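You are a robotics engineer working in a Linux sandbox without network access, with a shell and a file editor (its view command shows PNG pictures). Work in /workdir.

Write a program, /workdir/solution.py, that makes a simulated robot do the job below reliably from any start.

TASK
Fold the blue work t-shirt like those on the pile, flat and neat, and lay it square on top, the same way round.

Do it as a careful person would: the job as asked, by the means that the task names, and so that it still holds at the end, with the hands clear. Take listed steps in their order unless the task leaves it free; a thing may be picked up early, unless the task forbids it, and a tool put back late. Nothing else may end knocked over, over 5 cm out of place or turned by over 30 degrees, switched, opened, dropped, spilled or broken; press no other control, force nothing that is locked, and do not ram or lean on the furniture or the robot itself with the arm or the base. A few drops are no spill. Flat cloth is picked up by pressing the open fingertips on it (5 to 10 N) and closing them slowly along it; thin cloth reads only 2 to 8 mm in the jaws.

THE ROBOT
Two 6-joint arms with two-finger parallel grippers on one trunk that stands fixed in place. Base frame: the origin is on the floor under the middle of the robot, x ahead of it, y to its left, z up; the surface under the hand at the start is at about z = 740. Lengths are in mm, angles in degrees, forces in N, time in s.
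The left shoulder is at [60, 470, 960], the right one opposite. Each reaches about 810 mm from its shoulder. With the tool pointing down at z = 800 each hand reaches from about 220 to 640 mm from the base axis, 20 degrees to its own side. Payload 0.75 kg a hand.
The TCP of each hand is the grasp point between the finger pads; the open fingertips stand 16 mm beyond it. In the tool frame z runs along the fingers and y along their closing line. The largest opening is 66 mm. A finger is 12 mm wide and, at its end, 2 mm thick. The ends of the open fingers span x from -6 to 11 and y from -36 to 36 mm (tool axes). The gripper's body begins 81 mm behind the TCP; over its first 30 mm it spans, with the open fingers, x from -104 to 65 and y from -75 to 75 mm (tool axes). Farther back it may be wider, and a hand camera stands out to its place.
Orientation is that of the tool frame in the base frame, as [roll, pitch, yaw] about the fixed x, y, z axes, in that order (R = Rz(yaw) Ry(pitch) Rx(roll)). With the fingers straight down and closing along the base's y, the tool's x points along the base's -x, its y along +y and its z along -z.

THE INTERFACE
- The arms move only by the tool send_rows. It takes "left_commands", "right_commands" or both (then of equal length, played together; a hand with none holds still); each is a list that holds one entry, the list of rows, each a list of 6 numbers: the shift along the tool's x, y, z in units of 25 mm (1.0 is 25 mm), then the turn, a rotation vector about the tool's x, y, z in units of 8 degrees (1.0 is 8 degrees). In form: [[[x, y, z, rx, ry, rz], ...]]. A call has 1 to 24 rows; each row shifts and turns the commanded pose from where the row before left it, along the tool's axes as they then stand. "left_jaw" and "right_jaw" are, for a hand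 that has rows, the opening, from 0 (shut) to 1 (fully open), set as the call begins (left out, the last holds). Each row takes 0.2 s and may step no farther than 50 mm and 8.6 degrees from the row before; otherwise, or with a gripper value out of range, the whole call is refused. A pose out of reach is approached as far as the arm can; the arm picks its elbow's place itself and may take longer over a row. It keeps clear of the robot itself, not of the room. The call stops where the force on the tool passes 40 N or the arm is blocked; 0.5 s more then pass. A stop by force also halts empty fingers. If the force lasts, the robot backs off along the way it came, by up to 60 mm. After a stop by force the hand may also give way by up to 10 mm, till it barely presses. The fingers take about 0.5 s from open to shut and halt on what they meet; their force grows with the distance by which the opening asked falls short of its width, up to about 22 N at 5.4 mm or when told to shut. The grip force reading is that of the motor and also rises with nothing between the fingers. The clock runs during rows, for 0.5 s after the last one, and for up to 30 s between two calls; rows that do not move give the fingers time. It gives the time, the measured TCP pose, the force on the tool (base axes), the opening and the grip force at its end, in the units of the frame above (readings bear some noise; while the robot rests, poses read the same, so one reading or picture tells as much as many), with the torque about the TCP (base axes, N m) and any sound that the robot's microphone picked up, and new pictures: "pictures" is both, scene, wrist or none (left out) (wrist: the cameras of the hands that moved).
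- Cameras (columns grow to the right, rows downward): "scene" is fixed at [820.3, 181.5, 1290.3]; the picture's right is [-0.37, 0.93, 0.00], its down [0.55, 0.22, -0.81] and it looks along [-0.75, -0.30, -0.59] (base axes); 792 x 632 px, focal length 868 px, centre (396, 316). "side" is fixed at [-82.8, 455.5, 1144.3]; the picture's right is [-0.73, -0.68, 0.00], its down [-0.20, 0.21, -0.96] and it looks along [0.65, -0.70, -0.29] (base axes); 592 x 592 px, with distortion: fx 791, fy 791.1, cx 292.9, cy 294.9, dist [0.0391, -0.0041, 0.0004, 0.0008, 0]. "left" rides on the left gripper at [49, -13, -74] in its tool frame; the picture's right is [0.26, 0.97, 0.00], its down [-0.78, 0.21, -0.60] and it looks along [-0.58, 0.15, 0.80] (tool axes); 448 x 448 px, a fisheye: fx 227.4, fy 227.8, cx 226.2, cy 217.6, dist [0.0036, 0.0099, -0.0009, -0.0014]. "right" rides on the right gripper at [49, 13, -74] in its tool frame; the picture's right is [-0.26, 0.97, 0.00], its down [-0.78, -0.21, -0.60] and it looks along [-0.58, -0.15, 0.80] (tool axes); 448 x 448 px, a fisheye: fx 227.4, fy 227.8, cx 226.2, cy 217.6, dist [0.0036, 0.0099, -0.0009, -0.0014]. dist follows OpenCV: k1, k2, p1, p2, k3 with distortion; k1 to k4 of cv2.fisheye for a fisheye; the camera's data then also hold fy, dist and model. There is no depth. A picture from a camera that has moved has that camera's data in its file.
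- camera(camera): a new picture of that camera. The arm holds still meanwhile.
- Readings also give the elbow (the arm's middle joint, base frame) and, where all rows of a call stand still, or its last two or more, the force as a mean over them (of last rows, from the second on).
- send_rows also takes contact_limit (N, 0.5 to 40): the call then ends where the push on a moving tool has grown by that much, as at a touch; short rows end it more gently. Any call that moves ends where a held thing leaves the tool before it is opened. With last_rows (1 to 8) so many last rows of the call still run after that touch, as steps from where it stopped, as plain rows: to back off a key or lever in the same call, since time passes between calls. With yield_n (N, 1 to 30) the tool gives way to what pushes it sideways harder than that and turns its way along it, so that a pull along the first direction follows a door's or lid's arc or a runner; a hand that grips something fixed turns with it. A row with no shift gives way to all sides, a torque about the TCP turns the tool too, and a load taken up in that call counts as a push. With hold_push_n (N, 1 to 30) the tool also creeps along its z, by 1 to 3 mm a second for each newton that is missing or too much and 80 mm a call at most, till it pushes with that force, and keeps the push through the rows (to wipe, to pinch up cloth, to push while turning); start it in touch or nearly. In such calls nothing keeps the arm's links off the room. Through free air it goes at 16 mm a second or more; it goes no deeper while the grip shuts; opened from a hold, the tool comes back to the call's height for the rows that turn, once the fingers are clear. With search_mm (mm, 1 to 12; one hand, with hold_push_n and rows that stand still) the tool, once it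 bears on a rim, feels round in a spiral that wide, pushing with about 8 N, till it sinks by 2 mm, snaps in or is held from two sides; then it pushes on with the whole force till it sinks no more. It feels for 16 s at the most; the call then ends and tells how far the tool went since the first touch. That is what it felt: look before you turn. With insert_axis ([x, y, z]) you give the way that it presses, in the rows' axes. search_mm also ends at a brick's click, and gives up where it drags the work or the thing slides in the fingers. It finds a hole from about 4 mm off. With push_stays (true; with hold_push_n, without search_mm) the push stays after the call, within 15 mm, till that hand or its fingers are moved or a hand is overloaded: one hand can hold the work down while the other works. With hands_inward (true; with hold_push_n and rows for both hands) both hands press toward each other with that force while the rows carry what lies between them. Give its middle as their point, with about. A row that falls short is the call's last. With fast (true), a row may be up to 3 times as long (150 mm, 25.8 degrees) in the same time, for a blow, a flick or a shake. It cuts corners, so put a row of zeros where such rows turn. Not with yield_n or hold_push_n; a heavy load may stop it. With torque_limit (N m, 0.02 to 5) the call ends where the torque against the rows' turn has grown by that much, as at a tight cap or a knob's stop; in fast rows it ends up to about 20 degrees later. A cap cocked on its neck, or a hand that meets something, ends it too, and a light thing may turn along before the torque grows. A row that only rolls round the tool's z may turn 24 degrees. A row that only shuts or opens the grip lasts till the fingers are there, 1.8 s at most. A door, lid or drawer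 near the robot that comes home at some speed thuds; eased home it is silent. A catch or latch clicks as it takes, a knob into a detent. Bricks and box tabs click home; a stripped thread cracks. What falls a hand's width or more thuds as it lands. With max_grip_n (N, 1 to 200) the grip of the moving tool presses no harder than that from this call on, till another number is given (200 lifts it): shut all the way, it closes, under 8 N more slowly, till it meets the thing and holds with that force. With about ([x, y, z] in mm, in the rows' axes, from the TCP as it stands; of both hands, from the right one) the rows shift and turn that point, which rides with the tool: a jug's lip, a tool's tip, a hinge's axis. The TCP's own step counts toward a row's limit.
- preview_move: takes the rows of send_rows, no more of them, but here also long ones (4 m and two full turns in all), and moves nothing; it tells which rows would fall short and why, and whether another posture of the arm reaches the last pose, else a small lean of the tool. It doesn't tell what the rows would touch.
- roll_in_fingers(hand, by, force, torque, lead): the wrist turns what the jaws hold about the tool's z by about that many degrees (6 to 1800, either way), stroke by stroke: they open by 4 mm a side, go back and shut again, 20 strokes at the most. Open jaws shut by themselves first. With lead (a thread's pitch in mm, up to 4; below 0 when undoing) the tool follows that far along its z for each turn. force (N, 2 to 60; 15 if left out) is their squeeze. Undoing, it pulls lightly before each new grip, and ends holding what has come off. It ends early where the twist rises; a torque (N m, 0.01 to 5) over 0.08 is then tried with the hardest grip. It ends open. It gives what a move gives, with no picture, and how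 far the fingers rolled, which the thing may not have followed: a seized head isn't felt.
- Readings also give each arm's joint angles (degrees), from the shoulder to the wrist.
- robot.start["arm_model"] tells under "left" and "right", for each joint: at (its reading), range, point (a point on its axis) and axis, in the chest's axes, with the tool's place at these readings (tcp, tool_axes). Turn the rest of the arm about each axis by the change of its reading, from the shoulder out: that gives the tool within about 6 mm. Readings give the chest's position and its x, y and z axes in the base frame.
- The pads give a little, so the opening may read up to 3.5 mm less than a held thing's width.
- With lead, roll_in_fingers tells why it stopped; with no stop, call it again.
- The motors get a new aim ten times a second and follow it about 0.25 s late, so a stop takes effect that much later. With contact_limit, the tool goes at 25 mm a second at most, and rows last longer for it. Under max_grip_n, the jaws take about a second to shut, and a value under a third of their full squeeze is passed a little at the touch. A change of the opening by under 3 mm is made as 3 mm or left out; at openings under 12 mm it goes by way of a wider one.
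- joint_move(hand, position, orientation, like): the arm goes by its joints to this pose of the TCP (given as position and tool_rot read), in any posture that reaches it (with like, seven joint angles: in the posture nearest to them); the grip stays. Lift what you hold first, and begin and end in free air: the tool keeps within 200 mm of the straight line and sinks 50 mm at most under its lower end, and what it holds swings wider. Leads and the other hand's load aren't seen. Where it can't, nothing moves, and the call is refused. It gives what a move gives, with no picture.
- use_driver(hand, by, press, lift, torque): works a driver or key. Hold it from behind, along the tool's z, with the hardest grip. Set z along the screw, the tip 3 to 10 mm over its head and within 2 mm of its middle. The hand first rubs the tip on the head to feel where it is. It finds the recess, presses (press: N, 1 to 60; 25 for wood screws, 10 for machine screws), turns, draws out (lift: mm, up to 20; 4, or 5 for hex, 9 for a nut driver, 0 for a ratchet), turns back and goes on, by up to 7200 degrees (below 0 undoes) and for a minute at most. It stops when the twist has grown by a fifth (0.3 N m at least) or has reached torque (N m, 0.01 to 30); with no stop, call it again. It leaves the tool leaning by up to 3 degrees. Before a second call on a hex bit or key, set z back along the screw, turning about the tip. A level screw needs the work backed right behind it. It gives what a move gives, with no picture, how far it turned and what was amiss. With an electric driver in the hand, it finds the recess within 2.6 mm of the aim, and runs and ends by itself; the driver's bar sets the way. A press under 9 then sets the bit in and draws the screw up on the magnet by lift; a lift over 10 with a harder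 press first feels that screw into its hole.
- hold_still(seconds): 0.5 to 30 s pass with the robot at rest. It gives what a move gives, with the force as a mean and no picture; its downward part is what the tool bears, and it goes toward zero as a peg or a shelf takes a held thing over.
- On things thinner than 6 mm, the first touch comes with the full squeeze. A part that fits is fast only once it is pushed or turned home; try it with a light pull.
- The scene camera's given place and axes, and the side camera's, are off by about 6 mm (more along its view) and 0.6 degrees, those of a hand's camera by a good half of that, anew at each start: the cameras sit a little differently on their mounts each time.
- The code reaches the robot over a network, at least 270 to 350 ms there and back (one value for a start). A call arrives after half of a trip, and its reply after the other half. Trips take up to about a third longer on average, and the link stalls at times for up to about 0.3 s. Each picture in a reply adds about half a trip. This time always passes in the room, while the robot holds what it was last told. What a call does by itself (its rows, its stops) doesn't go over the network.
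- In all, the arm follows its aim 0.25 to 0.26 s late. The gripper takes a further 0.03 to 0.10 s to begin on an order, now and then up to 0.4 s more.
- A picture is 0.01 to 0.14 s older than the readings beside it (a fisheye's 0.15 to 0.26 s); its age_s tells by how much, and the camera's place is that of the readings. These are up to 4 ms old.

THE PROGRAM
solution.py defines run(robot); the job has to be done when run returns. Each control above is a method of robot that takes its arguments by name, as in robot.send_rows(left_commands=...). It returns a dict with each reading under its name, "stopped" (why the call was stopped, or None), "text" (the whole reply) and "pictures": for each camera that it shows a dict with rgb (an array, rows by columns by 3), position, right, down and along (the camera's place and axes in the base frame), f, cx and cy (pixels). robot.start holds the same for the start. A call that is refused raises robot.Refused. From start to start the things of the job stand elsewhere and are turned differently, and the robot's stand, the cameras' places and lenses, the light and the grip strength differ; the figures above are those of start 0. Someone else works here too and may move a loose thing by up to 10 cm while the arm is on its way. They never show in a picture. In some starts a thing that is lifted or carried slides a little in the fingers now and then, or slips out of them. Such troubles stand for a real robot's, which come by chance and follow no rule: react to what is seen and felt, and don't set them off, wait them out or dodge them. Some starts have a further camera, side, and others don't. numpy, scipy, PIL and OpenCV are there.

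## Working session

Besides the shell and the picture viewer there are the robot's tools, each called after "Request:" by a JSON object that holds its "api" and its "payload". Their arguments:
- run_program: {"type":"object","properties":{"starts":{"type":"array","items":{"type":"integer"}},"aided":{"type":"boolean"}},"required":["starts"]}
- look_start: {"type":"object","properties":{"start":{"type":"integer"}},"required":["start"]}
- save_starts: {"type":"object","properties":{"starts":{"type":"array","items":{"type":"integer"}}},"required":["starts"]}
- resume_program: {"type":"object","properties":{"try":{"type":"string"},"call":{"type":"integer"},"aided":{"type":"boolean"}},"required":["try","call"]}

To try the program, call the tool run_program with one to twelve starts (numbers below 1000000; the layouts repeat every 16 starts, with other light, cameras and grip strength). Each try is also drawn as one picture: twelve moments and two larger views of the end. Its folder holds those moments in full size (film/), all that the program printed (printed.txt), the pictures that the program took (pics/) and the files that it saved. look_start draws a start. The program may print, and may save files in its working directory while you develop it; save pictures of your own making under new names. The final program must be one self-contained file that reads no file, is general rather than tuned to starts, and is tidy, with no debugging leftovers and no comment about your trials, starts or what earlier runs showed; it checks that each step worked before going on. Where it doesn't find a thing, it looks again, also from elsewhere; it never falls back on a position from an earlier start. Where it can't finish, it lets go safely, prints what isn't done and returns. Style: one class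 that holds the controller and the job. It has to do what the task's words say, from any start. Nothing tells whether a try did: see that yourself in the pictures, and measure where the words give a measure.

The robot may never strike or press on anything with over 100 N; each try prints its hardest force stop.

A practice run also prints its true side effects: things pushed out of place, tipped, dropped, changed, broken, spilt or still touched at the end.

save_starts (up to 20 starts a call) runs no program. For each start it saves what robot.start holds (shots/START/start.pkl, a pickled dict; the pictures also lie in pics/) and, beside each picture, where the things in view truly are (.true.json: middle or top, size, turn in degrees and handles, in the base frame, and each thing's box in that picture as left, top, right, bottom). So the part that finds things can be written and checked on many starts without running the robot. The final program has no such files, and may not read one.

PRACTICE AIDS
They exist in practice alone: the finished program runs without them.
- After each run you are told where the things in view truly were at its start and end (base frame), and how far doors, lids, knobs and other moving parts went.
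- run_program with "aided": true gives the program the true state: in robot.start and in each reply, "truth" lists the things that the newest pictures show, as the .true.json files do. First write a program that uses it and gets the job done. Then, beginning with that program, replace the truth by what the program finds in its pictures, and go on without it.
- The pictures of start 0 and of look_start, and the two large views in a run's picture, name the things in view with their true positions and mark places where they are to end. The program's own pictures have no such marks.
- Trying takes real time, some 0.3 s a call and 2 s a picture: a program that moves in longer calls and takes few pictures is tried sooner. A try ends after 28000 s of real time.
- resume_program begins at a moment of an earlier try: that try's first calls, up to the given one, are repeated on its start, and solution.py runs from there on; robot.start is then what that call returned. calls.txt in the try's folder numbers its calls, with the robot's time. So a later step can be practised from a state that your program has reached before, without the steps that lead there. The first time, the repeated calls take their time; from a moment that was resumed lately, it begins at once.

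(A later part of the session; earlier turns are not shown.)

```bash
cd /workdir; cat dev/devx.py; cat dev/e7.py; cat dev/fake.py; cat dev/sheet.py
```

```text
import pickle, time, traceback
np.set_printoptions(precision=1, suppress=True, linewidth=190)
LAYOUT={(392, 142, 976): 0, (282, 63, 1076): 1, (272, 99, 1072): 2, (332, 117, 991): 3, (380, 174, 985): 4, (287, 29, 1045): 5, (286, 34, 1048): 6, (344, 77, 1038): 7, (349, 229, 1038): 8, (330, 126, 1036): 9, (318, 154, 1026): 10, (340, 91, 975): 11, (325, 138, 1028): 12, (326, 262, 1072): 13, (332, 120, 1018): 14, (336, 105, 1024): 15}
class Counted:
    def __init__(s,r): s.r=r; s.n=0; s.start=r.start; s.Refused=r.Refused
    def __getattr__(s,k):
        f=getattr(s.r,k)
        def g(**a): s.n+=1; return f(**a)
        return g
class Dev(ShirtFolder):
    def __init__(s,robot):
        s.logf=open('log.txt','w'); s.recs=[]; s.truth={}; s.snaps=True
        super().__init__(Counted(robot))
        p=np.array(robot.start['left_position']); s.lay=LAYOUT[min(LAYOUT,key=lambda k:np.linalg.norm(p-k))]
        s.note_truth()
    def say(s,*a): print(*a,file=s.logf,flush=True)
    def note_truth(s):
        T=s.reading.get('truth') or []; T=T['things'] if isinstance(T,dict) else T
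        for t in T: s.truth['shirt' if 'work' in t['name'] else 'upper' if t['centre'][2]>760 else 'lower']={k:t[k] for k in t if k not in ('name','box')}|dict(t=s.reading['clock'])
    def stack_names(s): return '/'.join([f.name for f in traceback.extract_stack() if f.name in STEPS][-2:])
    def follow(s,paths,**k):
        ok=super().follow(paths,**k); r=s.reading; s.note_truth()
        extra=[l for l in r['text'].split('\n') if not l.startswith(('clock','left_','right_','chest','left joints allow','right joints allow','pictures','truth'))]
        if any(extra): s.say('   TEXT',' | '.join(extra)[:900])
        for h in paths:
            p,R=s.tip_pose(h); g,G=s.goal[h]
            s.say(f"{s.stack_names():24s} #{s.robot.n} t={r['clock']:.1f} {h[0]} tip={p} err={p-g} lean={np.degrees(np.arccos(-R[2,2])):.0f} F={np.array(r[h+'_wrist_force'])} w={r[h+'_gripper_width']} g={r[h+'_gripper_force']} q={np.array(r[h+'_joint angles']).round()[[1,3,4,5,6]]} {r['stopped'] or ''}")
        return ok
    def keep(s,tag,views,piece=None):
        out=[]
        for v in views:
            o,A=s.camera_pose(v); c=dict(v['picture']); c.update(position=o,right=A[:,0],down=A[:,1],along=A[:,2]); out.append((v['name'],c))
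        s.recs.append((tag,out,dict(s.truth,piece=piece and s.plain(piece)))); pickle.dump(s.recs,open('recs.pkl','wb'))
    @staticmethod
    def plain(p): return {k:np.round(v,2).tolist() for k,v in vars(p).items() if k not in ('cells','views')}
    def state(s,tag,**pieces):
        s.say('STATE',tag,repr(dict(call=s.robot.n,t=s.reading['clock'],joint_error={k:v.round(3).tolist() for k,v in s.joint_error.items()},mount_error={k:v.round(3).tolist() for k,v in s.mount_error.items()},level={h:float(v) for h,v in s.level.items()},halves=s.halves and [float(x) for x in s.halves],pile=s.pile and s.plain(s.pile),lay=s.lay,aim={h:(s.aim[h][0].round(2).tolist(),s.aim[h][1].round(6).tolist()) for h in HANDS},pieces={k:s.plain(p) for k,p in pieces.items()})))
    def restore(s,S):
        mk=lambda d: SimpleNamespace(**{k:np.array(v) if isinstance(v,list) else v for k,v in d.items()})
        for k in ('joint_error','mount_error'): setattr(s,k,{h:np.array(v) for h,v in S[k].items()})
        s.level=S['level']; s.halves=S['halves']; s.pile=mk(S['pile']); s.lay=S['lay']; s.robot.n=S['call']
        s.aim={h:(np.array(p),Rotation.from_matrix(R).as_matrix()) for h,(p,R) in S['aim'].items()}; s.goal={h:s.true_tip(h,*s.aim[h]) for h in HANDS}
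        return {k:mk(v) for k,v in S['pieces'].items()}
    def find(s,name,*a,**k):
        t=time.process_time(); p=super().find(name,*a,**k); tag=s.stack_names()+':'+name
        s.say(f"FOUND {tag} mark={p.mark} top={p.top:.1f} ang={p.angle:.1f} low={p.low:.0f} high={p.high:.0f} sides={p.sides} L={p.length:.0f} W={p.width:.0f} mid={p.middle} cpu={time.process_time()-t:.1f}")
        for k,v in s.truth.items(): s.say('TRUTH',k,v)
        s.keep(tag,p.views[-4:] if a[0] else p.views,p); s.state(tag,last=p); return p
    def calibrate(s,*a):
        r=super().calibrate(*a); s.say('cal',r,s.joint_error); return r
    def note(s,tag,**k):
        s.say('NOTE',tag,k)
        if s.snaps:
            for c in ('scene','side'):
                if c in s.robot.start['pictures'] or c=='scene':
                    r=s.robot.camera(camera=c); s.reading=r; s.note_truth(); s.recs.append(('snap '+s.stack_names()+' '+tag,[(c,r['pictures'][c])],None))
            for k,v in s.truth.items(): s.say('TRUTH',k,v)
STEPS=('survey','spread','fold_near_side','fold_far_side','fold_across','push_pile','slide_pile','stack','finish','pinch','release','sweep','hang_and_lay','look')
BASE=dict(taut=4,short=20,end=16,away=-.3,open=.3,near=0,drag=8,fold=12,touch=6,plean=18,pstep=16,inset=22,opening=1.,edge=15)
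def run(robot):
    d=Dev(robot); d.V=dict(BASE)
    d.V.update({4:dict(opening=1.,inset=22),8:dict(opening=.65,inset=12),13:dict(opening=1.,inset=22),12:dict(opening=.8,inset=17)}.get(d.lay,{})); d.say('V',d.V)
    try: d.work()
    except Unfinished as e: print('NOT DONE',e)
# kinematics-only stand-in with drawn pictures, to catch coding errors and poses out of reach
import sys,pickle,json,os,numpy as np,cv2
from scipy.spatial.transform import Rotation as Rot
PILE={0:(441,-531,-89),1:(465,-625,-88),2:(450,-526,-87),4:(513,-540,-90),5:(516,-625,-90),6:(456,-632,-91),12:(551,-494,-88),13:(440,-437,-90),10:(433,-478,-89)}
def hd(a): return np.array([np.cos(np.radians(a)),np.sin(np.radians(a))])
class Fake:
    class Refused(Exception): pass
    def __init__(s,n):
        s.start=pickle.load(open(f'/workdir/shots/{n}/start.pkl','rb')); oy=json.load(open(f'/workdir/shots/{n}/pics/000_right.true.json'))['things'][0]['centre'][1]
        s.st=dict(s.start); s.P={h:(np.array(s.st[h+'_position']),Rot.from_euler('xyz',s.st[h+'_tool_rot'],degrees=True).as_matrix()) for h in ('left','right')}; s.n=0
        s.rel={h:(s.P[h][1].T@(np.array(c['position'])-s.P[h][0]),s.P[h][1].T@np.array([c['right'],c['down'],c['along']]).T,c) for h,c in s.start['pictures'].items() if h in s.P}
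        x,y,a=PILE.get(n,(480,oy-540,-89))
        s.shirt=dict(mark=np.array([447,oy+115.]),a=90,low=-480,sides=(-205,185),z=742); s.pile=dict(mark=np.array([x-25.,y]),a=a+90,low=-155,sides=(-143,143),z=774)
        s.start=dict(s.start,pictures={h:s.draw(h) for h in s.P}); s.st=dict(s.start)
    def draw(s,h):
        t,A,c=s.rel[h]; p,R=s.P[h]; o=p+R@t; A=R@A
        v,u=np.indices((448,448)); a=(u-c['cx'])/c['f']; b=(v-c['cy'])/c['fy']; r=np.hypot(a,b)+1e-9; th=r
        for _ in range(3): th=r/np.polyval([*c['dist'][::-1],1],th**2)
        d=np.dstack([np.sin(th)*a/r,np.sin(th)*b/r,np.cos(th)])@A.T; im=np.zeros((448,448,3),'u1')+np.uint8([205,190,172])
        for q in sorted((s.shirt,s.pile),key=lambda q:q['z']):
            xy=o[:2]+d[...,:2]*((q['z']-o[2])/np.minimum(d[...,2],-1e-3))[...,None]-q['mark']; U=xy@hd(q['a']); W=xy@hd(q['a']-90)
            im[(U>q['low'])&(U<207-np.abs(np.abs(W)-70)*.3)&(W>q['sides'][0])&(W<q['sides'][1])]=(90,125,170)
            im[(U>-27)&(np.abs(W)<(54-U)*.58)]=(235,210,95)
        return dict(c,rgb=im,position=o.tolist(),right=A[:,0].tolist(),down=A[:,1].tolist(),along=A[:,2].tolist())
    def send_rows(s,**k):
        s.st=dict(s.st,pictures={}); s.n+=1
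        for h in s.P:
            if h+'_commands' not in k: continue
            p,R=s.P[h]; rows=k[h+'_commands'][0]; assert 1<=len(rows)<=24
            for r in rows:
                assert np.linalg.norm(r[:3])<=2 and np.linalg.norm(r[3:])*8<=8.6,r
                p=p+R@r[:3]*25; R=R@Rot.from_rotvec(np.radians(r[3:])*8).as_matrix()
            s.P[h]=p,R; s.st[h+'_position']=p.tolist(); s.st[h+'_tool_rot']=Rot.from_matrix(R).as_euler('xyz',degrees=True).tolist(); s.st[h+'_wrist_force']=[0,0,8]
            if h+'_jaw' in k: s.st[h+'_gripper_width']=max(3,66*k[h+'_jaw'])
            if k.get('pictures'): s.st['pictures'][h]=s.draw(h)
        s.st['text']=''; s.st['clock']+=len(rows)*.2+.85
        return s.st
    def camera(s,camera): return dict(s.st,pictures={camera:None})
def hook(C,f):
    def wrap(name,fn):
        old=getattr(C,name)
        def new(s,*a,**k):
            r=old(s,*a,**k); fn(s,r,*a,**k); return r
        setattr(C,name,new)
    n=[0]
    def swept(s,r,*a,**k):
        x,sides=[(518,(-242,195)),(392,(-146,240)),(398,(-150,137))][min(2,n[0])]; n[0]+=1; f.shirt['mark'][0]=x; f.shirt['sides']=sides
    def laid(s,r,angle,edge,a,surface,*x,**k): f.shirt.update(mark=edge+150*hd(a),a=a,low=-163,z=surface+10)
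    def pushed(s,r,pile,*a,**k):
        for q in (f.shirt,f.pile):
            if np.linalg.norm(q['mark']-pile.mark)<60: q['mark']=q['mark']+r-pile.middle
    wrap('sweep',swept); wrap('hang_and_lay',laid); wrap('push_pile',pushed)
if __name__=='__main__':
    src=open('/workdir/solution.py').read(); os.makedirs('/workdir/tmp/f',exist_ok=True); os.chdir('/workdir/tmp/f')
    for n in sys.argv[1:]:
        g={}; exec(compile(src,'solution.py','exec'),g); f=Fake(int(n)); hook(g['ShirtFolder'],f); g['run'](f); print('calls',f.n,'clock',round(f.st['clock']))
import sys; sys.path.insert(0,'/workdir/dev')
from vis import *
def recs(run): return pickle.load(open(f'/workdir/runs/{run}/recs.pkl','rb'))
def mosaic(views,res=2.5,box=(170,930,-800,560),z=742,truth=None):
    acc=0; wt=0
    x0,x1,y0,y1=box
    xs=np.arange(x1,x0,-res); ys=np.arange(y1,y0,-res)
    P=np.stack([*np.meshgrid(xs,ys,indexing='ij'),np.full((len(xs),len(ys)),z)],-1)
    for n,c in views:
        u,v,ok=project(c,P); h,w=c['rgb'].shape[:2]
        ok&=(u>2)&(v>2)&(u<w-3)&(v<h-3)
        if c.get('model')=='fisheye': ok&=np.hypot(u-c['cx'],v-c['cy'])<236
        im=cv2.remap(c['rgb'],u.astype('f4'),v.astype('f4'),cv2.INTER_LINEAR).astype('f4')
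        dark=((c['rgb'].max(2)<75)&(c['rgb'][...,2].astype(int)-c['rgb'][...,0]<22)).astype('u1'); dark=cv2.dilate(cv2.morphologyEx(dark,cv2.MORPH_OPEN,np.ones((3,3))),np.ones((7,7)))
        dk=cv2.remap(dark,u.astype('f4'),v.astype('f4'),cv2.INTER_NEAREST)
        d=P-c['position']; s=(-d[...,2]/np.linalg.norm(d,axis=-1))**14*(1 if n in('left','right') else .02)*ok*np.where(dk,1e-7,1)
        acc=acc+im*s[...,None]; wt=wt+s
    im=(acc/(wt[...,None]+1e-30)).astype('u1'); o=im.copy()
    for x in range(200,1000,100): r=int((x1-x)/res); cv2.line(o,(0,r),(len(ys),r),(255,0,0),1)
    for y in range(-800,700,100): q=int((y1-y)/res); cv2.line(o,(q,0),(q,len(xs)),(255,0,0),1+(y==0))
    im=cv2.addWeighted(im,.8,o,.2,0)
    if truth:
        for p in truth['own_corners']+[truth['neck']]: cv2.circle(im,(int((y1-p[1])/res),int((x1-p[0])/res)),3,(255,0,255),-1)
    return im
def label(im,t): cv2.putText(im,str(t),(4,16),0,.55,(255,0,0),2); return im
def grid(ims,cols,name='/workdir/tmp/o.jpg'):
    ims=list(ims); h=max(i.shape[0] for i in ims); w=max(i.shape[1] for i in ims)
    ims=[np.pad(i,((0,h-i.shape[0]+2),(0,w-i.shape[1]+2),(0,0))) for i in ims]
    while len(ims)%cols: ims.append(ims[0]*0)
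    save(name,np.vstack([np.hstack(ims[i:i+cols]) for i in range(0,len(ims),cols)]))
def tops(runs,tags,cols=3,**k):
    out=[]
    for r in runs:
        for t,V,T in recs(r):
            if t in tags: out.append(label(mosaic(V,truth=T,**k),r[4:]+' '+t))
    grid(out,cols)
```

```bash
cd /workdir; cut -c1-260 runs/011_start8/log.txt | grep -v '^STATE' | tail -42; echo; cut -c1-300 runs/011_start12/log.txt | grep -v '^STATE' | tail -30
```

```text
fold_far_side/pinch      #30 t=81.4 r tip=[ 537.  -273.8  775.3] err=[2.7 2.9 5.6] lean=1 F=[0.9 0.2 1.5] w=65.6 g=0.1 q=[ 45.  74.  -1.  60. -71.] 
fold_far_side/pinch      #31 t=82.8 l tip=[510.  318.9 740.4] err=[ 2.8 -5.6  3.6] lean=1 F=[ 0.3 -0.9  3.9] w=66.0 g=0.0 q=[ 41.  88.  -0.  51. -72.] 
fold_far_side/pinch      #31 t=82.8 r tip=[ 535.  -274.8  745.3] err=[3.5 4.8 5.6] lean=1 F=[0.7 0.3 2.9] w=65.6 g=0.0 q=[ 47.  76.  -1.  56. -71.] 
fold_far_side/pinch      #32 t=83.8 l tip=[510.4 318.8 740. ] err=[ 3.2 -5.7  6.6] lean=1 F=[-1.9  0.8  9.2] w=66.0 g=0.0 q=[ 41.  88.  -0.  51. -72.] 
fold_far_side/pinch      #32 t=83.8 r tip=[ 535.4 -274.6  744.6] err=[3.9 5.  9.2] lean=1 F=[-1.7 -1.   9.7] w=66.0 g=0.6 q=[ 47.  76.  -1.  56. -71.] 
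fold_far_side/pinch      #33 t=85.0 l tip=[505.5 319.  740.2] err=[ 9.3 -5.1  6.8] lean=2 F=[ 7.7 -2.8  7.8] w=43.2 g=0.0 q=[ 40.  90.  -0.  49. -72.] 
fold_far_side/pinch      #33 t=85.0 r tip=[ 530.5 -274.8  744.5] err=[10.   5.2  9.1] lean=2 F=[8.8 3.5 8.4] w=42.8 g=0.0 q=[ 46.  78.  -1.  54. -71.] 
fold_far_side/pinch      #34 t=86.8 l tip=[494.7 319.8 739.8] err=[ 9.5 -3.9  6.4] lean=2 F=[ 4.7 -0.9  8.1] w=22.0 g=0.1 q=[ 38.  94.  -0.  47. -72.] 
fold_far_side/pinch      #34 t=86.8 r tip=[ 519.3 -275.8  744.2] err=[9.8 4.5 8.8] lean=2 F=[5.2 1.9 8.1] w=22.0 g=0.0 q=[ 44.  82.  -1.  52. -71.] 
fold_far_side/pinch      #35 t=88.6 l tip=[484.1 320.2 739.7] err=[ 9.9 -3.1  6.3] lean=2 F=[ 7.8 -1.7  7.9] w=5.6 g=5.6 q=[ 37.  97.  -0.  46. -72.] 
fold_far_side/pinch      #35 t=88.6 r tip=[ 508.9 -277.2  744.3] err=[10.4  3.5  8.9] lean=2 F=[7.2 2.6 7.6] w=4.4 g=7.4 q=[ 43.  85.  -1.  50. -70.] 
fold_far_side/pinch      #36 t=89.6 l tip=[484.  320.2 739.7] err=[ 9.8 -3.1  6.3] lean=2 F=[ 7.2 -2.5  8.1] w=5.6 g=6.1 q=[ 37.  97.  -0.  46. -72.] 
fold_far_side/pinch      #36 t=89.6 r tip=[ 508.8 -277.2  744.3] err=[10.3  3.5  8.9] lean=2 F=[7.9 1.7 9.3] w=4.4 g=6.7 q=[ 43.  85.  -1.  50. -70.] 
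fold_far_side/sweep      #37 t=94.5 l tip=[483.4 323.4 758. ] err=[-3.8 -4.7  2.1] lean=0 F=[-4.6  1.   1.8] w=4.8 g=4.5 q=[ 35.  95.  -0.  50. -72.] 
fold_far_side/sweep      #37 t=94.5 r tip=[ 507.9 -282.8  762.1] err=[-4.8  4.7  1.5] lean=0 F=[-6.2 -2.6  2.6] w=4.4 g=7.6 q=[ 41.  84.  -1.  55. -71.] 
fold_far_side/release    #38 t=96.5 l tip=[487.  324.2 758.2] err=[-0.3 -3.9  2. ] lean=0 F=[-3.7  0.3  1.3] w=19.6 g=0.1 q=[ 36.  95.  -0.  50. -72.] 
fold_far_side/release    #38 t=96.5 r tip=[ 511.6 -284.5  762.5] err=[-1.1  3.   1.8] lean=0 F=[-6.3 -3.2  1.3] w=19.6 g=0.1 q=[ 41.  83.  -1.  55. -71.] 
fold_far_side/release    #39 t=98.2 l tip=[506.8 326.9 813.9] err=[ -4.5  -2.  -12.2] lean=1 F=[ 1.2 -1.6 -4.2] w=19.6 g=0.0 q=[ 33.  86.  -0.  63. -73.] 
fold_far_side/release    #39 t=98.2 r tip=[ 532.8 -288.   815.6] err=[ -3.8  -1.4 -15.2] lean=1 F=[ 1.4  1.8 -4.1] w=19.6 g=0.1 q=[ 40.  74.  -1.  67. -73.] 
fold_far_side/look       #40 t=101.2 l tip=[ 377.6  250.3 1125.9] err=[ 0.8  1.7 -6.1] lean=1 F=[-1.6  1.1 -3.2] w=66.0 g=0.0 q=[  9.  62.  -0. 110. -33.] 
fold_far_side/look       #40 t=101.2 r tip=[ 381.7 -189.3 1133.1] err=[0.1 0.7 1.3] lean=2 F=[-2.9 -2.1 -0.9] w=66.0 g=0.0 q=[ 18.  49.  -2. 111. -26.] 
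fold_far_side/look       #41 t=104.6 l tip=[ 376.6  247.9 1130. ] err=[-0.2 -0.8 -2. ] lean=0 F=[-1.9  0.8 -0.5] w=66.0 g=0.0 q=[  9.  62.  -0. 111.  32.] 
fold_far_side/look       #41 t=104.6 r tip=[ 382.5 -188.5 1130.3] err=[ 0.9  1.5 -1.5] lean=2 F=[0.  0.5 0.1] w=66.0 g=0.2 q=[ 18.  49.  -2. 110.  39.] 
FOUND fold_far_side:shirt mark=[393.1 167.1] top=750.6 ang=92.4 low=-473 high=206 sides=[-152.   128.4] L=679 W=280 mid=[387.   32.8] cpu=0.5
TRUTH shirt {'centre': [384.0, 52.0, 748.0], 'corners': [[254.0, -306.0, 742.0], [549.0, -306.0, 742.0], [508.0, 348.0, 754.0], [250.0, 340.0, 766.0]], 'top_z': 774.0, 'own_corners': [[323.0, -306.0, 742.0], [469.0, -309.0, 742.0], [392.0, 232.0, 747.0], [350.
TRUTH upper {'centre': [461.0, -492.0, 769.0], 'size': [286.0, 372.0, 20.0], 'yaw': -90.0, 'tilt': 0, 'foot_top_z': [760.0, 779.0], 't': 98.2}
TRUTH lower {'centre': [455.0, -486.0, 750.0], 'size': [286.0, 372.0, 20.0], 'yaw': -92.0, 'tilt': 0, 'foot_top_z': [740.0, 760.0], 't': 98.2}
fold_across/pinch        #42 t=108.1 l tip=[278.8  -1.1 822.2] err=[ 2.6  2.4 -0.4] lean=18 F=[-2.9  6.5  1.8] w=66.0 g=0.0 q=[ 38.  78. -21.  62.  81.] 
fold_across/pinch        #42 t=108.1 r tip=[504.5   3.8 830.5] err=[ 2.  -2.1  2.2] lean=26 F=[-6.7 -9.8  0.7] w=66.0 g=0.1 q=[ 58.  41. -21.  63.  49.] 
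fold_across/pinch        #43 t=109.3 l tip=[280.1  -6.8 771.7] err=[ 3.9 -3.2  3.1] lean=18 F=[-0.9  0.4  2. ] w=66.0 g=0.0 q=[ 43.  78. -22.  56.  84.] 
fold_across/pinch        #43 t=109.3 r tip=[507.9   7.4 781.5] err=[5.4 1.5 7.2] lean=26 F=[0.7 0.4 2. ] w=66.0 g=0.0 q=[ 62.  42. -23.  58.  51.] 
fold_across/pinch        #44 t=110.8 l tip=[279.8  -5.3 748.4] err=[ 7.5 -4.9  9.8] lean=19 F=[ 0.2 -0.9 10.4] w=65.6 g=0.0 q=[ 45.  80. -24.  52.  86.] 
fold_across/pinch        #44 t=110.8 r tip=[502.8   6.8 752.7] err=[5.8 2.3 8.4] lean=27 F=[1.2 1.  2.9] w=66.0 g=0.1 q=[ 64.  44. -24.  54.  54.] 
fold_across/pinch        #45 t=111.9 l tip=[279.8  -5.3 748.3] err=[ 7.5 -4.9  9.7] lean=19 F=[-0.9  0.4 10.6] w=65.6 g=0.2 q=[ 45.  80. -24.  52.  86.] 
fold_across/pinch        #45 t=111.9 r tip=[503.5   7.4 750.8] err=[ 6.5  3.  10.7] lean=27 F=[-1.4 -1.5  5.3] w=66.0 g=0.1 q=[ 64.  44. -24.  54.  54.] 
fold_across/pinch        #46 t=112.9 l tip=[279.8  -5.3 748.3] err=[ 7.5 -4.9  9.7] lean=19 F=[-1.1  2.3 11.9] w=65.6 g=0.1 q=[ 45.  80. -24.  52.  86.] 
fold_across/pinch        #46 t=112.9 r tip=[504.1   7.8 750.5] err=[ 7.   3.4 12.7] lean=27 F=[-1.1  0.1  7. ] w=66.0 g=0.0 q=[ 64.  44. -24.  53.  54.] 
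fold_across/pinch        #47 t=119.7 l tip=[280.6  -6.7 748.5] err=[ 8.3 -6.3 10.2] lean=19 F=[ 0.   2.4 10.2] w=8.0 g=9.1 q=[ 45.  80. -24.  52.  86.] 
fold_across/pinch        #47 t=119.7 r tip=[503.6  10.2 749.6] err=[ 6.6  5.7 12.1] lean=27 F=[3.3 6.4 7.7] w=7.6 g=21.7 q=[ 65.  44. -25.  53.  54.] 
fold_across/hang_and_lay #49 t=128.8 l tip=[ 561.   319.  1111.1] err=[-2.2 -1.2 -1.8] lean=20 F=[-1.3 -0.8 -0.7] w=7.6 g=8.3 q=[ 26.  42.  11.  97. -78.] 
fold_across/hang_and_lay #49 t=128.8 r tip=[ 561.9   96.  1098.3] err=[ -1.3   6.2 -15.7] lean=73 F=[-1.2  0.6 -1.7] w=6.4 g=19.5 q=[ 45.  40.  20.  22. 112.] 
NOTE hung {'far': np.float64(296.2341555437233)}

fold_across/pinch        #46 t=111.2 l tip=[264.8   3.2 757.2] err=[0. 0. 0.] lean=18 F=[-1.2  4.   1.5] w=66.1 g=0.2 q=[ 42.  84. -23.  51.  88.] 
fold_across/pinch        #46 t=111.2 r tip=[501.5  10.5 745.4] err=[0. 0. 0.] lean=25 F=[3.  4.1 4.9] w=65.8 g=0.0 q=[ 66.  41. -18.  58.  50.] 
   TEXT left hand out of reach, approached as far as the arm can: row 1 (row 1: the arm would meet the robot's body; short by 6.0 mm and 0.0 degrees)
fold_across/pinch        #47 t=112.3 l tip=[264.8   3.1 757.2] err=[0. 0. 0.] lean=18 F=[0.1 3.7 1.3] w=66.1 g=0.2 q=[ 42.  84. -23.  51.  88.] 
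fold_across/pinch        #47 t=112.3 r tip=[502.4  11.  745.4] err=[0. 0. 0.] lean=25 F=[4.3 5.7 5.7] w=65.8 g=0.1 q=[ 66.  41. -18.  57.  50.] 
fold_across/pinch        #48 t=116.2 l tip=[265.1   3.2 756.4] err=[ 0.3  0.1 -0.5] lean=18 F=[-1.   2.7  1.8] w=0.0 g=25.9 q=[ 42.  84. -23.  51.  88.] 
fold_across/pinch        #48 t=116.2 r tip=[501.1  11.3 745.4] err=[-1.3  0.4  0.3] lean=25 F=[-8.6 -9.9  6.1] w=6.7 g=26.6 q=[ 66.  41. -18.  58.  50.] 
fold_across/pinch        #49 t=117.2 l tip=[261.9   7.6 761.8] err=[  1.    6.5 -15.8] lean=18 F=[ 0.8 -0.8 -4.4] w=0.0 g=25.5 q=[ 42.  84. -22.  53.  87.] 
fold_across/pinch        #50 t=118.7 l tip=[261.6   6.2 764.8] err=[  0.7   5.1 -13.8] lean=18 F=[ 1.7 -5.8 -3.7] w=66.1 g=0.0 q=[ 41.  84. -22.  53.  87.] 
   TEXT left hand out of reach, approached as far as the arm can: row 3 (row 3: the arm would meet the robot's body; short by 9.0 mm and 0.0 degrees)
fold_across/pinch        #51 t=120.2 l tip=[263.   -2.5 759.1] err=[0. 0. 0.] lean=18 F=[-1.9  6.9  3.8] w=66.1 g=0.0 q=[ 43.  83. -22.  51.  88.] 
   TEXT left hand out of reach, approached as far as the arm can: row 1 (row 1: the arm would meet the robot's body; short by 5.0 mm and 0.0 degrees)
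fold_across/pinch        #52 t=121.2 l tip=[263.2  -2.8 758.9] err=[0. 0. 0.] lean=18 F=[-1.4  6.   2.8] w=66.1 g=0.1 q=[ 43.  83. -22.  51.  88.] 
   TEXT left hand out of reach, approached as far as the arm can: row 1 (row 1: the arm would meet the robot's body; short by 5.0 mm and 0.0 degrees)
fold_across/pinch        #53 t=122.3 l tip=[263.2  -2.9 758.9] err=[0. 0. 0.] lean=18 F=[-1.1  6.2  3.2] w=66.1 g=0.1 q=[ 43.  83. -22.  51.  88.] 
   TEXT left hand out of reach, approached as far as the arm can: row 1 (row 1: the arm would meet the robot's body; short by 5.0 mm and 0.0 degrees)
fold_across/pinch        #54 t=123.3 l tip=[263.2  -2.9 758.9] err=[0. 0. 0.] lean=18 F=[-1.   6.6  2.9] w=66.1 g=0.1 q=[ 43.  83. -22.  51.  88.] 
fold_across/pinch        #55 t=127.2 l tip=[262.9  -3.  758.3] err=[-0.3 -0.1 -0.3] lean=18 F=[-0.6  7.9  2.5] w=0.0 g=19.1 q=[ 43.  83. -22.  52.  88.] 
fold_across/pinch        #56 t=128.3 l tip=[260.5   2.8 759.8] err=[ -1.8   6.4 -17.9] lean=17 F=[ 1.1 -1.1 -4.7] w=0.0 g=19.7 q=[ 43.  82. -21.  54.  86.] 
fold_across/pinch        #57 t=129.7 l tip=[260.6   1.9 762.5] err=[ -1.7   5.5 -16.2] lean=17 F=[ 1.1 -4.  -3.6] w=65.8 g=0.0 q=[ 42.  82. -21.  54.  86.] 
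   TEXT left hand out of reach, approached as far as the arm can: row 3 (row 3: the arm would meet the robot's body; short by 9.0 mm and 0.0 degrees)
fold_across/pinch        #58 t=131.2 l tip=[262.1  -3.7 758.8] err=[0. 0. 0.] lean=18 F=[-0.9  1.2  3.1] w=65.8 g=0.1 q=[ 43.  82. -22.  52.  87.] 
   TEXT left hand out of reach, approached as far as the arm can: row 1 (row 1: the arm would meet the robot's body; short by 4.0 mm and 0.0 degrees)
fold_across/pinch        #59 t=132.2 l tip=[262.2  -3.7 757.9] err=[0. 0. 0.] lean=18 F=[-0.3  2.6  3.8] w=65.8 g=0.2 q=[ 43.  82. -22.  52.  87.] 
   TEXT left hand out of reach, approached as far as the arm can: row 1 (row 1: the arm would meet the robot's body; short by 4.0 mm and 0.0 degrees)
fold_across/pinch        #60 t=133.3 l tip=[262.2  -3.8 757.9] err=[0. 0. 0.] lean=18 F=[-1.3  1.8  1.9] w=65.8 g=0.1 q=[ 43.  82. -22.  52.  87.] 
   TEXT left hand out of reach, approached as far as the arm can: row 1 (row 1: the arm would meet the robot's body; short by 5.0 mm and 0.0 degrees)
fold_across/pinch        #61 t=134.3 l tip=[262.2  -3.8 757.8] err=[0. 0. 0.] lean=18 F=[-0.7  2.1  3.8] w=65.8 g=0.1 q=[ 43.  82. -22.  52.  87.] 
fold_across/pinch        #62 t=138.4 l tip=[263.1  -3.9 757.3] err=[ 0.9 -0.1 -0.2] lean=18 F=[0.  2.  1.5] w=0.0 g=26.0 q=[ 43.  82. -22.  52.  87.] 
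fold_across/pinch        #63 t=139.4 l tip=[262.4   1.5 761.5] err=[ -2.2   5.5 -16.2] lean=18 F=[ 1.1 -1.1 -4.9] w=0.0 g=26.0 q=[ 43.  82. -21.  54.  86.] 
```

```bash
cd /workdir; for s in 4 13; do cut -c1-300 runs/011_start$s/log.txt | grep -v '^STATE' | tail -22; echo; done; cat dev/vis.py; ls runs/011_start8 runs/011_start8/film; cat runs/011_start8/calls.txt | cut -c1-150 | tail -20
```

```text
fold_far_side/look       #43 t=105.5 l tip=[ 374.8  205.1 1132. ] err=[-1.1  0.7 -0. ] lean=0 F=[ 0.9 -0.7  0.4] w=65.5 g=0.0 q=[ 15.  52.  -1. 116.  41.] 
fold_far_side/look       #43 t=105.5 r tip=[ 382.3 -224.3 1131.7] err=[-1.   1.3 -0.3] lean=0 F=[-5.1 -3.4 -6.1] w=65.8 g=0.1 q=[ 14.  55.  -5. 114.  36.] 
FOUND fold_far_side:shirt mark=[388.4 126.1] top=750.9 ang=91.2 low=-474 high=205 sides=[-149.6  130.8] L=680 W=280 mid=[381.8  -8.8] cpu=0.5
TRUTH shirt {'centre': [377.0, 12.0, 747.0], 'corners': [[241.0, -353.0, 753.0], [529.0, -345.0, 757.0], [508.0, 301.0, 743.0], [232.0, 298.0, 762.0]], 'top_z': 769.0, 'own_corners': [[331.0, -353.0, 742.0], [443.0, -345.0, 742.0], [431.0, 197.0, 749.0], [422.0, 186.0, 751.0]], 'lies_open': 0.55, 'n
TRUTH upper {'centre': [513.0, -540.0, 769.0], 'size': [286.0, 372.0, 20.0], 'yaw': -90.0, 'tilt': 0, 'foot_top_z': [760.0, 779.0], 't': 98.9}
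TRUTH lower {'centre': [507.0, -534.0, 750.0], 'size': [286.0, 372.0, 20.0], 'yaw': -93.0, 'tilt': 0, 'foot_top_z': [740.0, 760.0], 't': 98.9}
fold_across/pinch        #44 t=109.3 l tip=[268.3 -39.8 819.8] err=[2.  4.1 0.3] lean=18 F=[-2.1  8.1 -0.1] w=65.5 g=0.0 q=[ 44.  66. -21.  70.  85.] 
fold_across/pinch        #44 t=109.3 r tip=[497.4 -39.9 828.2] err=[ 1.2 -0.7  1.9] lean=18 F=[-2.5 -2.4  1. ] w=65.8 g=0.0 q=[ 53.  49. -19.  70.  51.] 
fold_across/pinch        #45 t=110.6 l tip=[270.4 -44.3 770.1] err=[ 4.1 -0.4  4.5] lean=19 F=[ 0.6 -0.5  3. ] w=65.5 g=0.0 q=[ 49.  66. -22.  64.  87.] 
fold_across/pinch        #45 t=110.6 r tip=[500.4 -37.7 780. ] err=[4.2 1.4 7.6] lean=18 F=[1.3 1.9 1.6] w=65.8 g=0.0 q=[ 57.  50. -20.  64.  53.] 
   TEXT left hand out of reach, approached as far as the arm can: row 3 (row 3: the arm would meet the robot's body; short by 5.0 mm and 0.0 degrees)
fold_across/pinch        #46 t=112.0 l tip=[272.1 -43.4 745.7] err=[0. 0. 0.] lean=19 F=[ 1.3 -1.5  2.8] w=65.5 g=0.0 q=[ 52.  66. -23.  62.  89.] 
fold_across/pinch        #46 t=112.0 r tip=[496.6 -39.4 749.6] err=[0. 0. 0.] lean=18 F=[2.1 1.5 2.2] w=65.8 g=0.2 q=[ 59.  53. -21.  60.  55.] 
fold_across/pinch        #47 t=113.2 l tip=[272.1 -43.2 742.8] err=[0.1 0.1 1.4] lean=19 F=[0.4 2.9 5.8] w=65.5 g=0.0 q=[ 52.  66. -23.  61.  89.] 
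fold_across/pinch        #47 t=113.2 r tip=[497.2 -39.5 746.2] err=[ 0.6 -0.1  1.3] lean=19 F=[-1.7 -3.7  4.3] w=65.8 g=0.0 q=[ 59.  53. -21.  59.  55.] 
fold_across/pinch        #48 t=114.2 l tip=[272.2 -43.2 742.5] err=[0.1 0.2 3. ] lean=19 F=[-1.2  5.8  7.8] w=65.5 g=0.0 q=[ 52.  66. -23.  61.  89.] 
fold_across/pinch        #48 t=114.2 r tip=[497.1 -39.4 745.7] err=[0.6 0.  3.9] lean=19 F=[-4.5 -7.4  7.6] w=65.8 g=0.1 q=[ 59.  53. -21.  59.  55.] 
fold_across/pinch        #49 t=118.4 l tip=[272.5 -44.9 742.4] err=[ 0.4 -1.5  3.2] lean=19 F=[0.  7.1 6.4] w=6.6 g=28.4 q=[ 52.  66. -23.  61.  89.] 
fold_across/pinch        #49 t=118.4 r tip=[498.5 -38.2 745.5] err=[1.9 1.3 4. ] lean=19 F=[-5.4 -7.1  7.4] w=7.2 g=24.8 q=[ 60.  53. -21.  59.  55.] 
fold_across/hang_and_lay #51 t=127.5 l tip=[ 462.2  310.5 1102.5] err=[-4.8 -8.8 -5.9] lean=11 F=[-7.8 -1.  -4.4] w=6.3 g=27.2 q=[ 15.  59.   9. 107. -69.] 
fold_across/hang_and_lay #51 t=127.5 r tip=[ 457.4   93.4 1098.3] err=[ -9.6   2.8 -13.3] lean=52 F=[-2.4 -2.7 -3.8] w=6.8 g=23.8 q=[ 36.  42.   4.  52. 140.] 
NOTE hung {'far': 200}

TRUTH lower {'centre': [441.0, -423.0, 750.0], 'size': [286.0, 372.0, 20.0], 'yaw': -91.0, 'tilt': 0, 'foot_top_z': [740.0, 760.0], 't': 95.1}
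fold_across/pinch        #41 t=105.4 l tip=[268.8  47.3 824.3] err=[-0.8  4.  -1.6] lean=18 F=[-1.8  5.4  1.1] w=66.0 g=0.0 q=[ 30.  93. -23.  57.  87.] 
fold_across/pinch        #41 t=105.4 r tip=[499.   51.4 824.9] err=[-2.8  0.1  1.4] lean=34 F=[-5.1 -8.6  1.5] w=65.6 g=0.1 q=[ 57.  46. -24.  46.  42.] 
fold_across/pinch        #42 t=106.8 l tip=[271.8  40.8 773.6] err=[ 2.3 -2.5  1.7] lean=18 F=[ 0.5 -1.5  1.8] w=66.0 g=0.2 q=[ 36.  93. -26.  50.  90.] 
fold_across/pinch        #42 t=106.8 r tip=[501.6  53.2 773.1] err=[-0.2  1.9  3.6] lean=34 F=[-5.2 -6.4  2.4] w=65.6 g=0.0 q=[ 62.  45. -26.  42.  45.] 
fold_across/pinch        #43 t=108.2 l tip=[271.8  42.4 747.4] err=[ 4.5 -3.3  5.4] lean=18 F=[ 0.  -0.7  5.9] w=66.0 g=0.1 q=[ 39.  94. -27.  47.  93.] 
fold_across/pinch        #43 t=108.2 r tip=[501.1  53.4 745.1] err=[-0.9  3.9  5.6] lean=34 F=[-6.1 -8.8  5.4] w=65.6 g=0.2 q=[ 65.  45. -27.  39.  47.] 
fold_across/pinch        #44 t=109.3 l tip=[272.3  42.3 746.5] err=[ 5.  -3.4  6.3] lean=18 F=[-1.   1.5  7.4] w=66.0 g=0.1 q=[ 39.  94. -27.  47.  93.] 
fold_across/pinch        #44 t=109.3 r tip=[501.9  54.3 744.8] err=[-0.1  4.8  7.5] lean=34 F=[-4.5 -7.3  5.5] w=65.6 g=0.1 q=[ 65.  45. -28.  39.  47.] 
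fold_across/pinch        #45 t=110.3 l tip=[272.4  42.2 746.4] err=[ 5.2 -3.5  6.7] lean=19 F=[-1.   2.1  9.2] w=66.0 g=0.1 q=[ 39.  94. -27.  47.  93.] 
fold_across/pinch        #45 t=110.3 r tip=[502.1  54.9 744.6] err=[0.1 5.4 9.3] lean=35 F=[-6.6 -8.5  6.9] w=65.6 g=0.0 q=[ 65.  45. -28.  38.  47.] 
fold_across/pinch        #46 t=111.9 l tip=[273.6  41.5 746.5] err=[ 6.4 -4.2  6.8] lean=19 F=[-1.2 -0.5  7.9] w=42.2 g=1.2 q=[ 39.  94. -28.  46.  93.] 
fold_across/pinch        #46 t=111.9 r tip=[502.8  55.8 744.3] err=[5.2 6.4 9. ] lean=35 F=[0.4 0.9 6.5] w=42.9 g=1.2 q=[ 65.  46. -28.  37.  47.] 
fold_across/pinch        #47 t=113.2 l tip=[274.3  41.7 746.5] err=[ 7.  -4.   6.8] lean=19 F=[-0.4 -1.3  8. ] w=20.9 g=3.8 q=[ 39.  94. -28.  46.  94.] 
fold_across/pinch        #47 t=113.2 r tip=[499.5  54.2 744.2] err=[6.5 5.1 9. ] lean=35 F=[6.2 7.4 5.4] w=20.9 g=2.2 q=[ 64.  47. -29.  37.  49.] 
fold_across/pinch        #48 t=114.9 l tip=[274.5  40.9 746.4] err=[ 7.2 -4.8  6.7] lean=19 F=[0.1 1.9 8.7] w=11.0 g=21.2 q=[ 39.  94. -28.  46.  94.] 
fold_across/pinch        #48 t=114.9 r tip=[495.1  54.  744.2] err=[6.4 5.  8.9] lean=35 F=[4.8 5.9 5.1] w=6.8 g=26.6 q=[ 64.  49. -30.  36.  50.] 
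fold_across/pinch        #49 t=116.0 l tip=[274.5  40.9 746.4] err=[ 7.2 -4.8  6.7] lean=19 F=[0.1 1.9 9.4] w=11.0 g=20.9 q=[ 39.  94. -28.  46.  94.] 
fold_across/pinch        #49 t=116.0 r tip=[495.   54.  744.3] err=[6.4 4.9 9. ] lean=35 F=[2.6 3.6 4.4] w=6.8 g=26.7 q=[ 64.  49. -30.  36.  50.] 
fold_across/hang_and_lay #51 t=125.2 l tip=[ 465.5  315.3 1108.5] err=[-1.5 -1.2 -1.2] lean=10 F=[-6.9  0.6 -5.6] w=9.5 g=22.2 q=[ 15.  58.   8. 106. -69.] 
fold_across/hang_and_lay #51 t=125.2 r tip=[ 470.1   99.2 1079.4] err=[  3.1   5.7 -26.5] lean=53 F=[ 2.5  3.5 -4.1] w=5.9 g=23.5 q=[ 38.  42.   6.  45. 119.] 
NOTE hung {'far': 200}

import numpy as np, cv2, json, pickle, os, glob
from PIL import Image
def load(path):
    d=json.load(open(path.replace('.png','.json')))
    d={k:(np.array(v) if isinstance(v,list) else v) for k,v in d.items()}
    d['rgb']=np.array(Image.open(path).convert('RGB'))
    return d
def project(c,P):
    P=np.asarray(P,float); d=P-c['position']
    x=d@c['right']; y=d@c['down']; z=d@c['along']
    fy=c.get('fy',c['f'])
    if c.get('model')=='fisheye':
        r=np.hypot(x,y)+1e-9; th=np.arctan2(r,z); k=c['dist']
        td=th*(1+k[0]*th**2+k[1]*th**4+k[2]*th**6+k[3]*th**8)
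        u=c['cx']+c['f']*td*x/r; v=c['cy']+fy*td*y/r; ok=th<1.15
    else:
        ok=z>1; z=np.where(ok,z,1); a=x/z; b=y/z
        if 'dist' in c and c['dist'] is not None:
            k1,k2,p1,p2,k3=c['dist']; r2=a*a+b*b; s=1+k1*r2+k2*r2**2+k3*r2**3
            ok=ok&(r2<1)
            a,b=a*s+2*p1*a*b+p2*(r2+2*a*a), b*s+p1*(r2+2*b*b)+2*p2*a*b
        u=c['cx']+c['f']*a; v=c['cy']+fy*b
    return u,v,ok
X0,X1,Y0,Y1=100,950,-900,700
def ortho(c,z=742,res=1.5,grid=True,box=None):
    x0,x1,y0,y1=box or (X0,X1,Y0,Y1)
    xs=np.arange(x1,x0,-res); ys=np.arange(y1,y0,-res)
    P=np.stack([*np.meshgrid(xs,ys,indexing='ij'),np.full((len(xs),len(ys)),z)],-1)
    u,v,ok=project(c,P)
    im=cv2.remap(c['rgb'],np.where(ok,u,-9).astype('f4'),np.where(ok,v,-9).astype('f4'),cv2.INTER_CUBIC)
    if grid:
        o=im.copy()
        for x in range(-1000,1500,100):
            r=int((x1-x)/res); cv2.line(o,(0,r),(len(ys),r),(255,0,0),1); cv2.putText(im,str(x),(2,r-2),0,.4,(255,60,0),1);cv2.putText(o,str(x),(2,r-2),0,.4,(255,60,0),1)
        for y in range(-1000,1500,100):
            q=int((y1-y)/res); cv2.line(o,(q,0),(q,len(xs)),(255,0,0),1); cv2.putText(im,str(y),(q+2,12),0,.4,(255,60,0),1);cv2.putText(o,str(y),(q+2,12),0,.4,(255,60,0),1)
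        im=cv2.addWeighted(im,.7,o,.3,0)
    return im
def save(p,im): Image.fromarray(im).save(p,quality=90)
runs/011_start8:
calls.txt
film
film.png
log.txt
pics
printed.txt
recs.pkl
solution.py

runs/011_start8/film:
00_0s.png
01_12s.png
02_26s.png
03_37s.png
04_50s.png
05_61s.png
06_73s.png
07_87s.png
08_101s.png
09_108s.png
10_126s.png
11_129s.png
31 82.8 s send_rows
32 83.8 s send_rows
33 85.0 s send_rows
34 86.8 s send_rows
35 88.6 s send_rows
36 89.6 s send_rows
37 94.5 s send_rows
38 96.5 s send_rows
39 98.2 s send_rows
40 101.2 s send_rows
41 104.6 s send_rows
42 108.1 s send_rows
43 109.3 s send_rows
44 110.8 s send_rows
45 111.9 s send_rows
46 112.9 s send_rows
47 119.7 s send_rows
48 126.4 s send_rows
49 128.8 s send_rows
50 129.1 s camera
```

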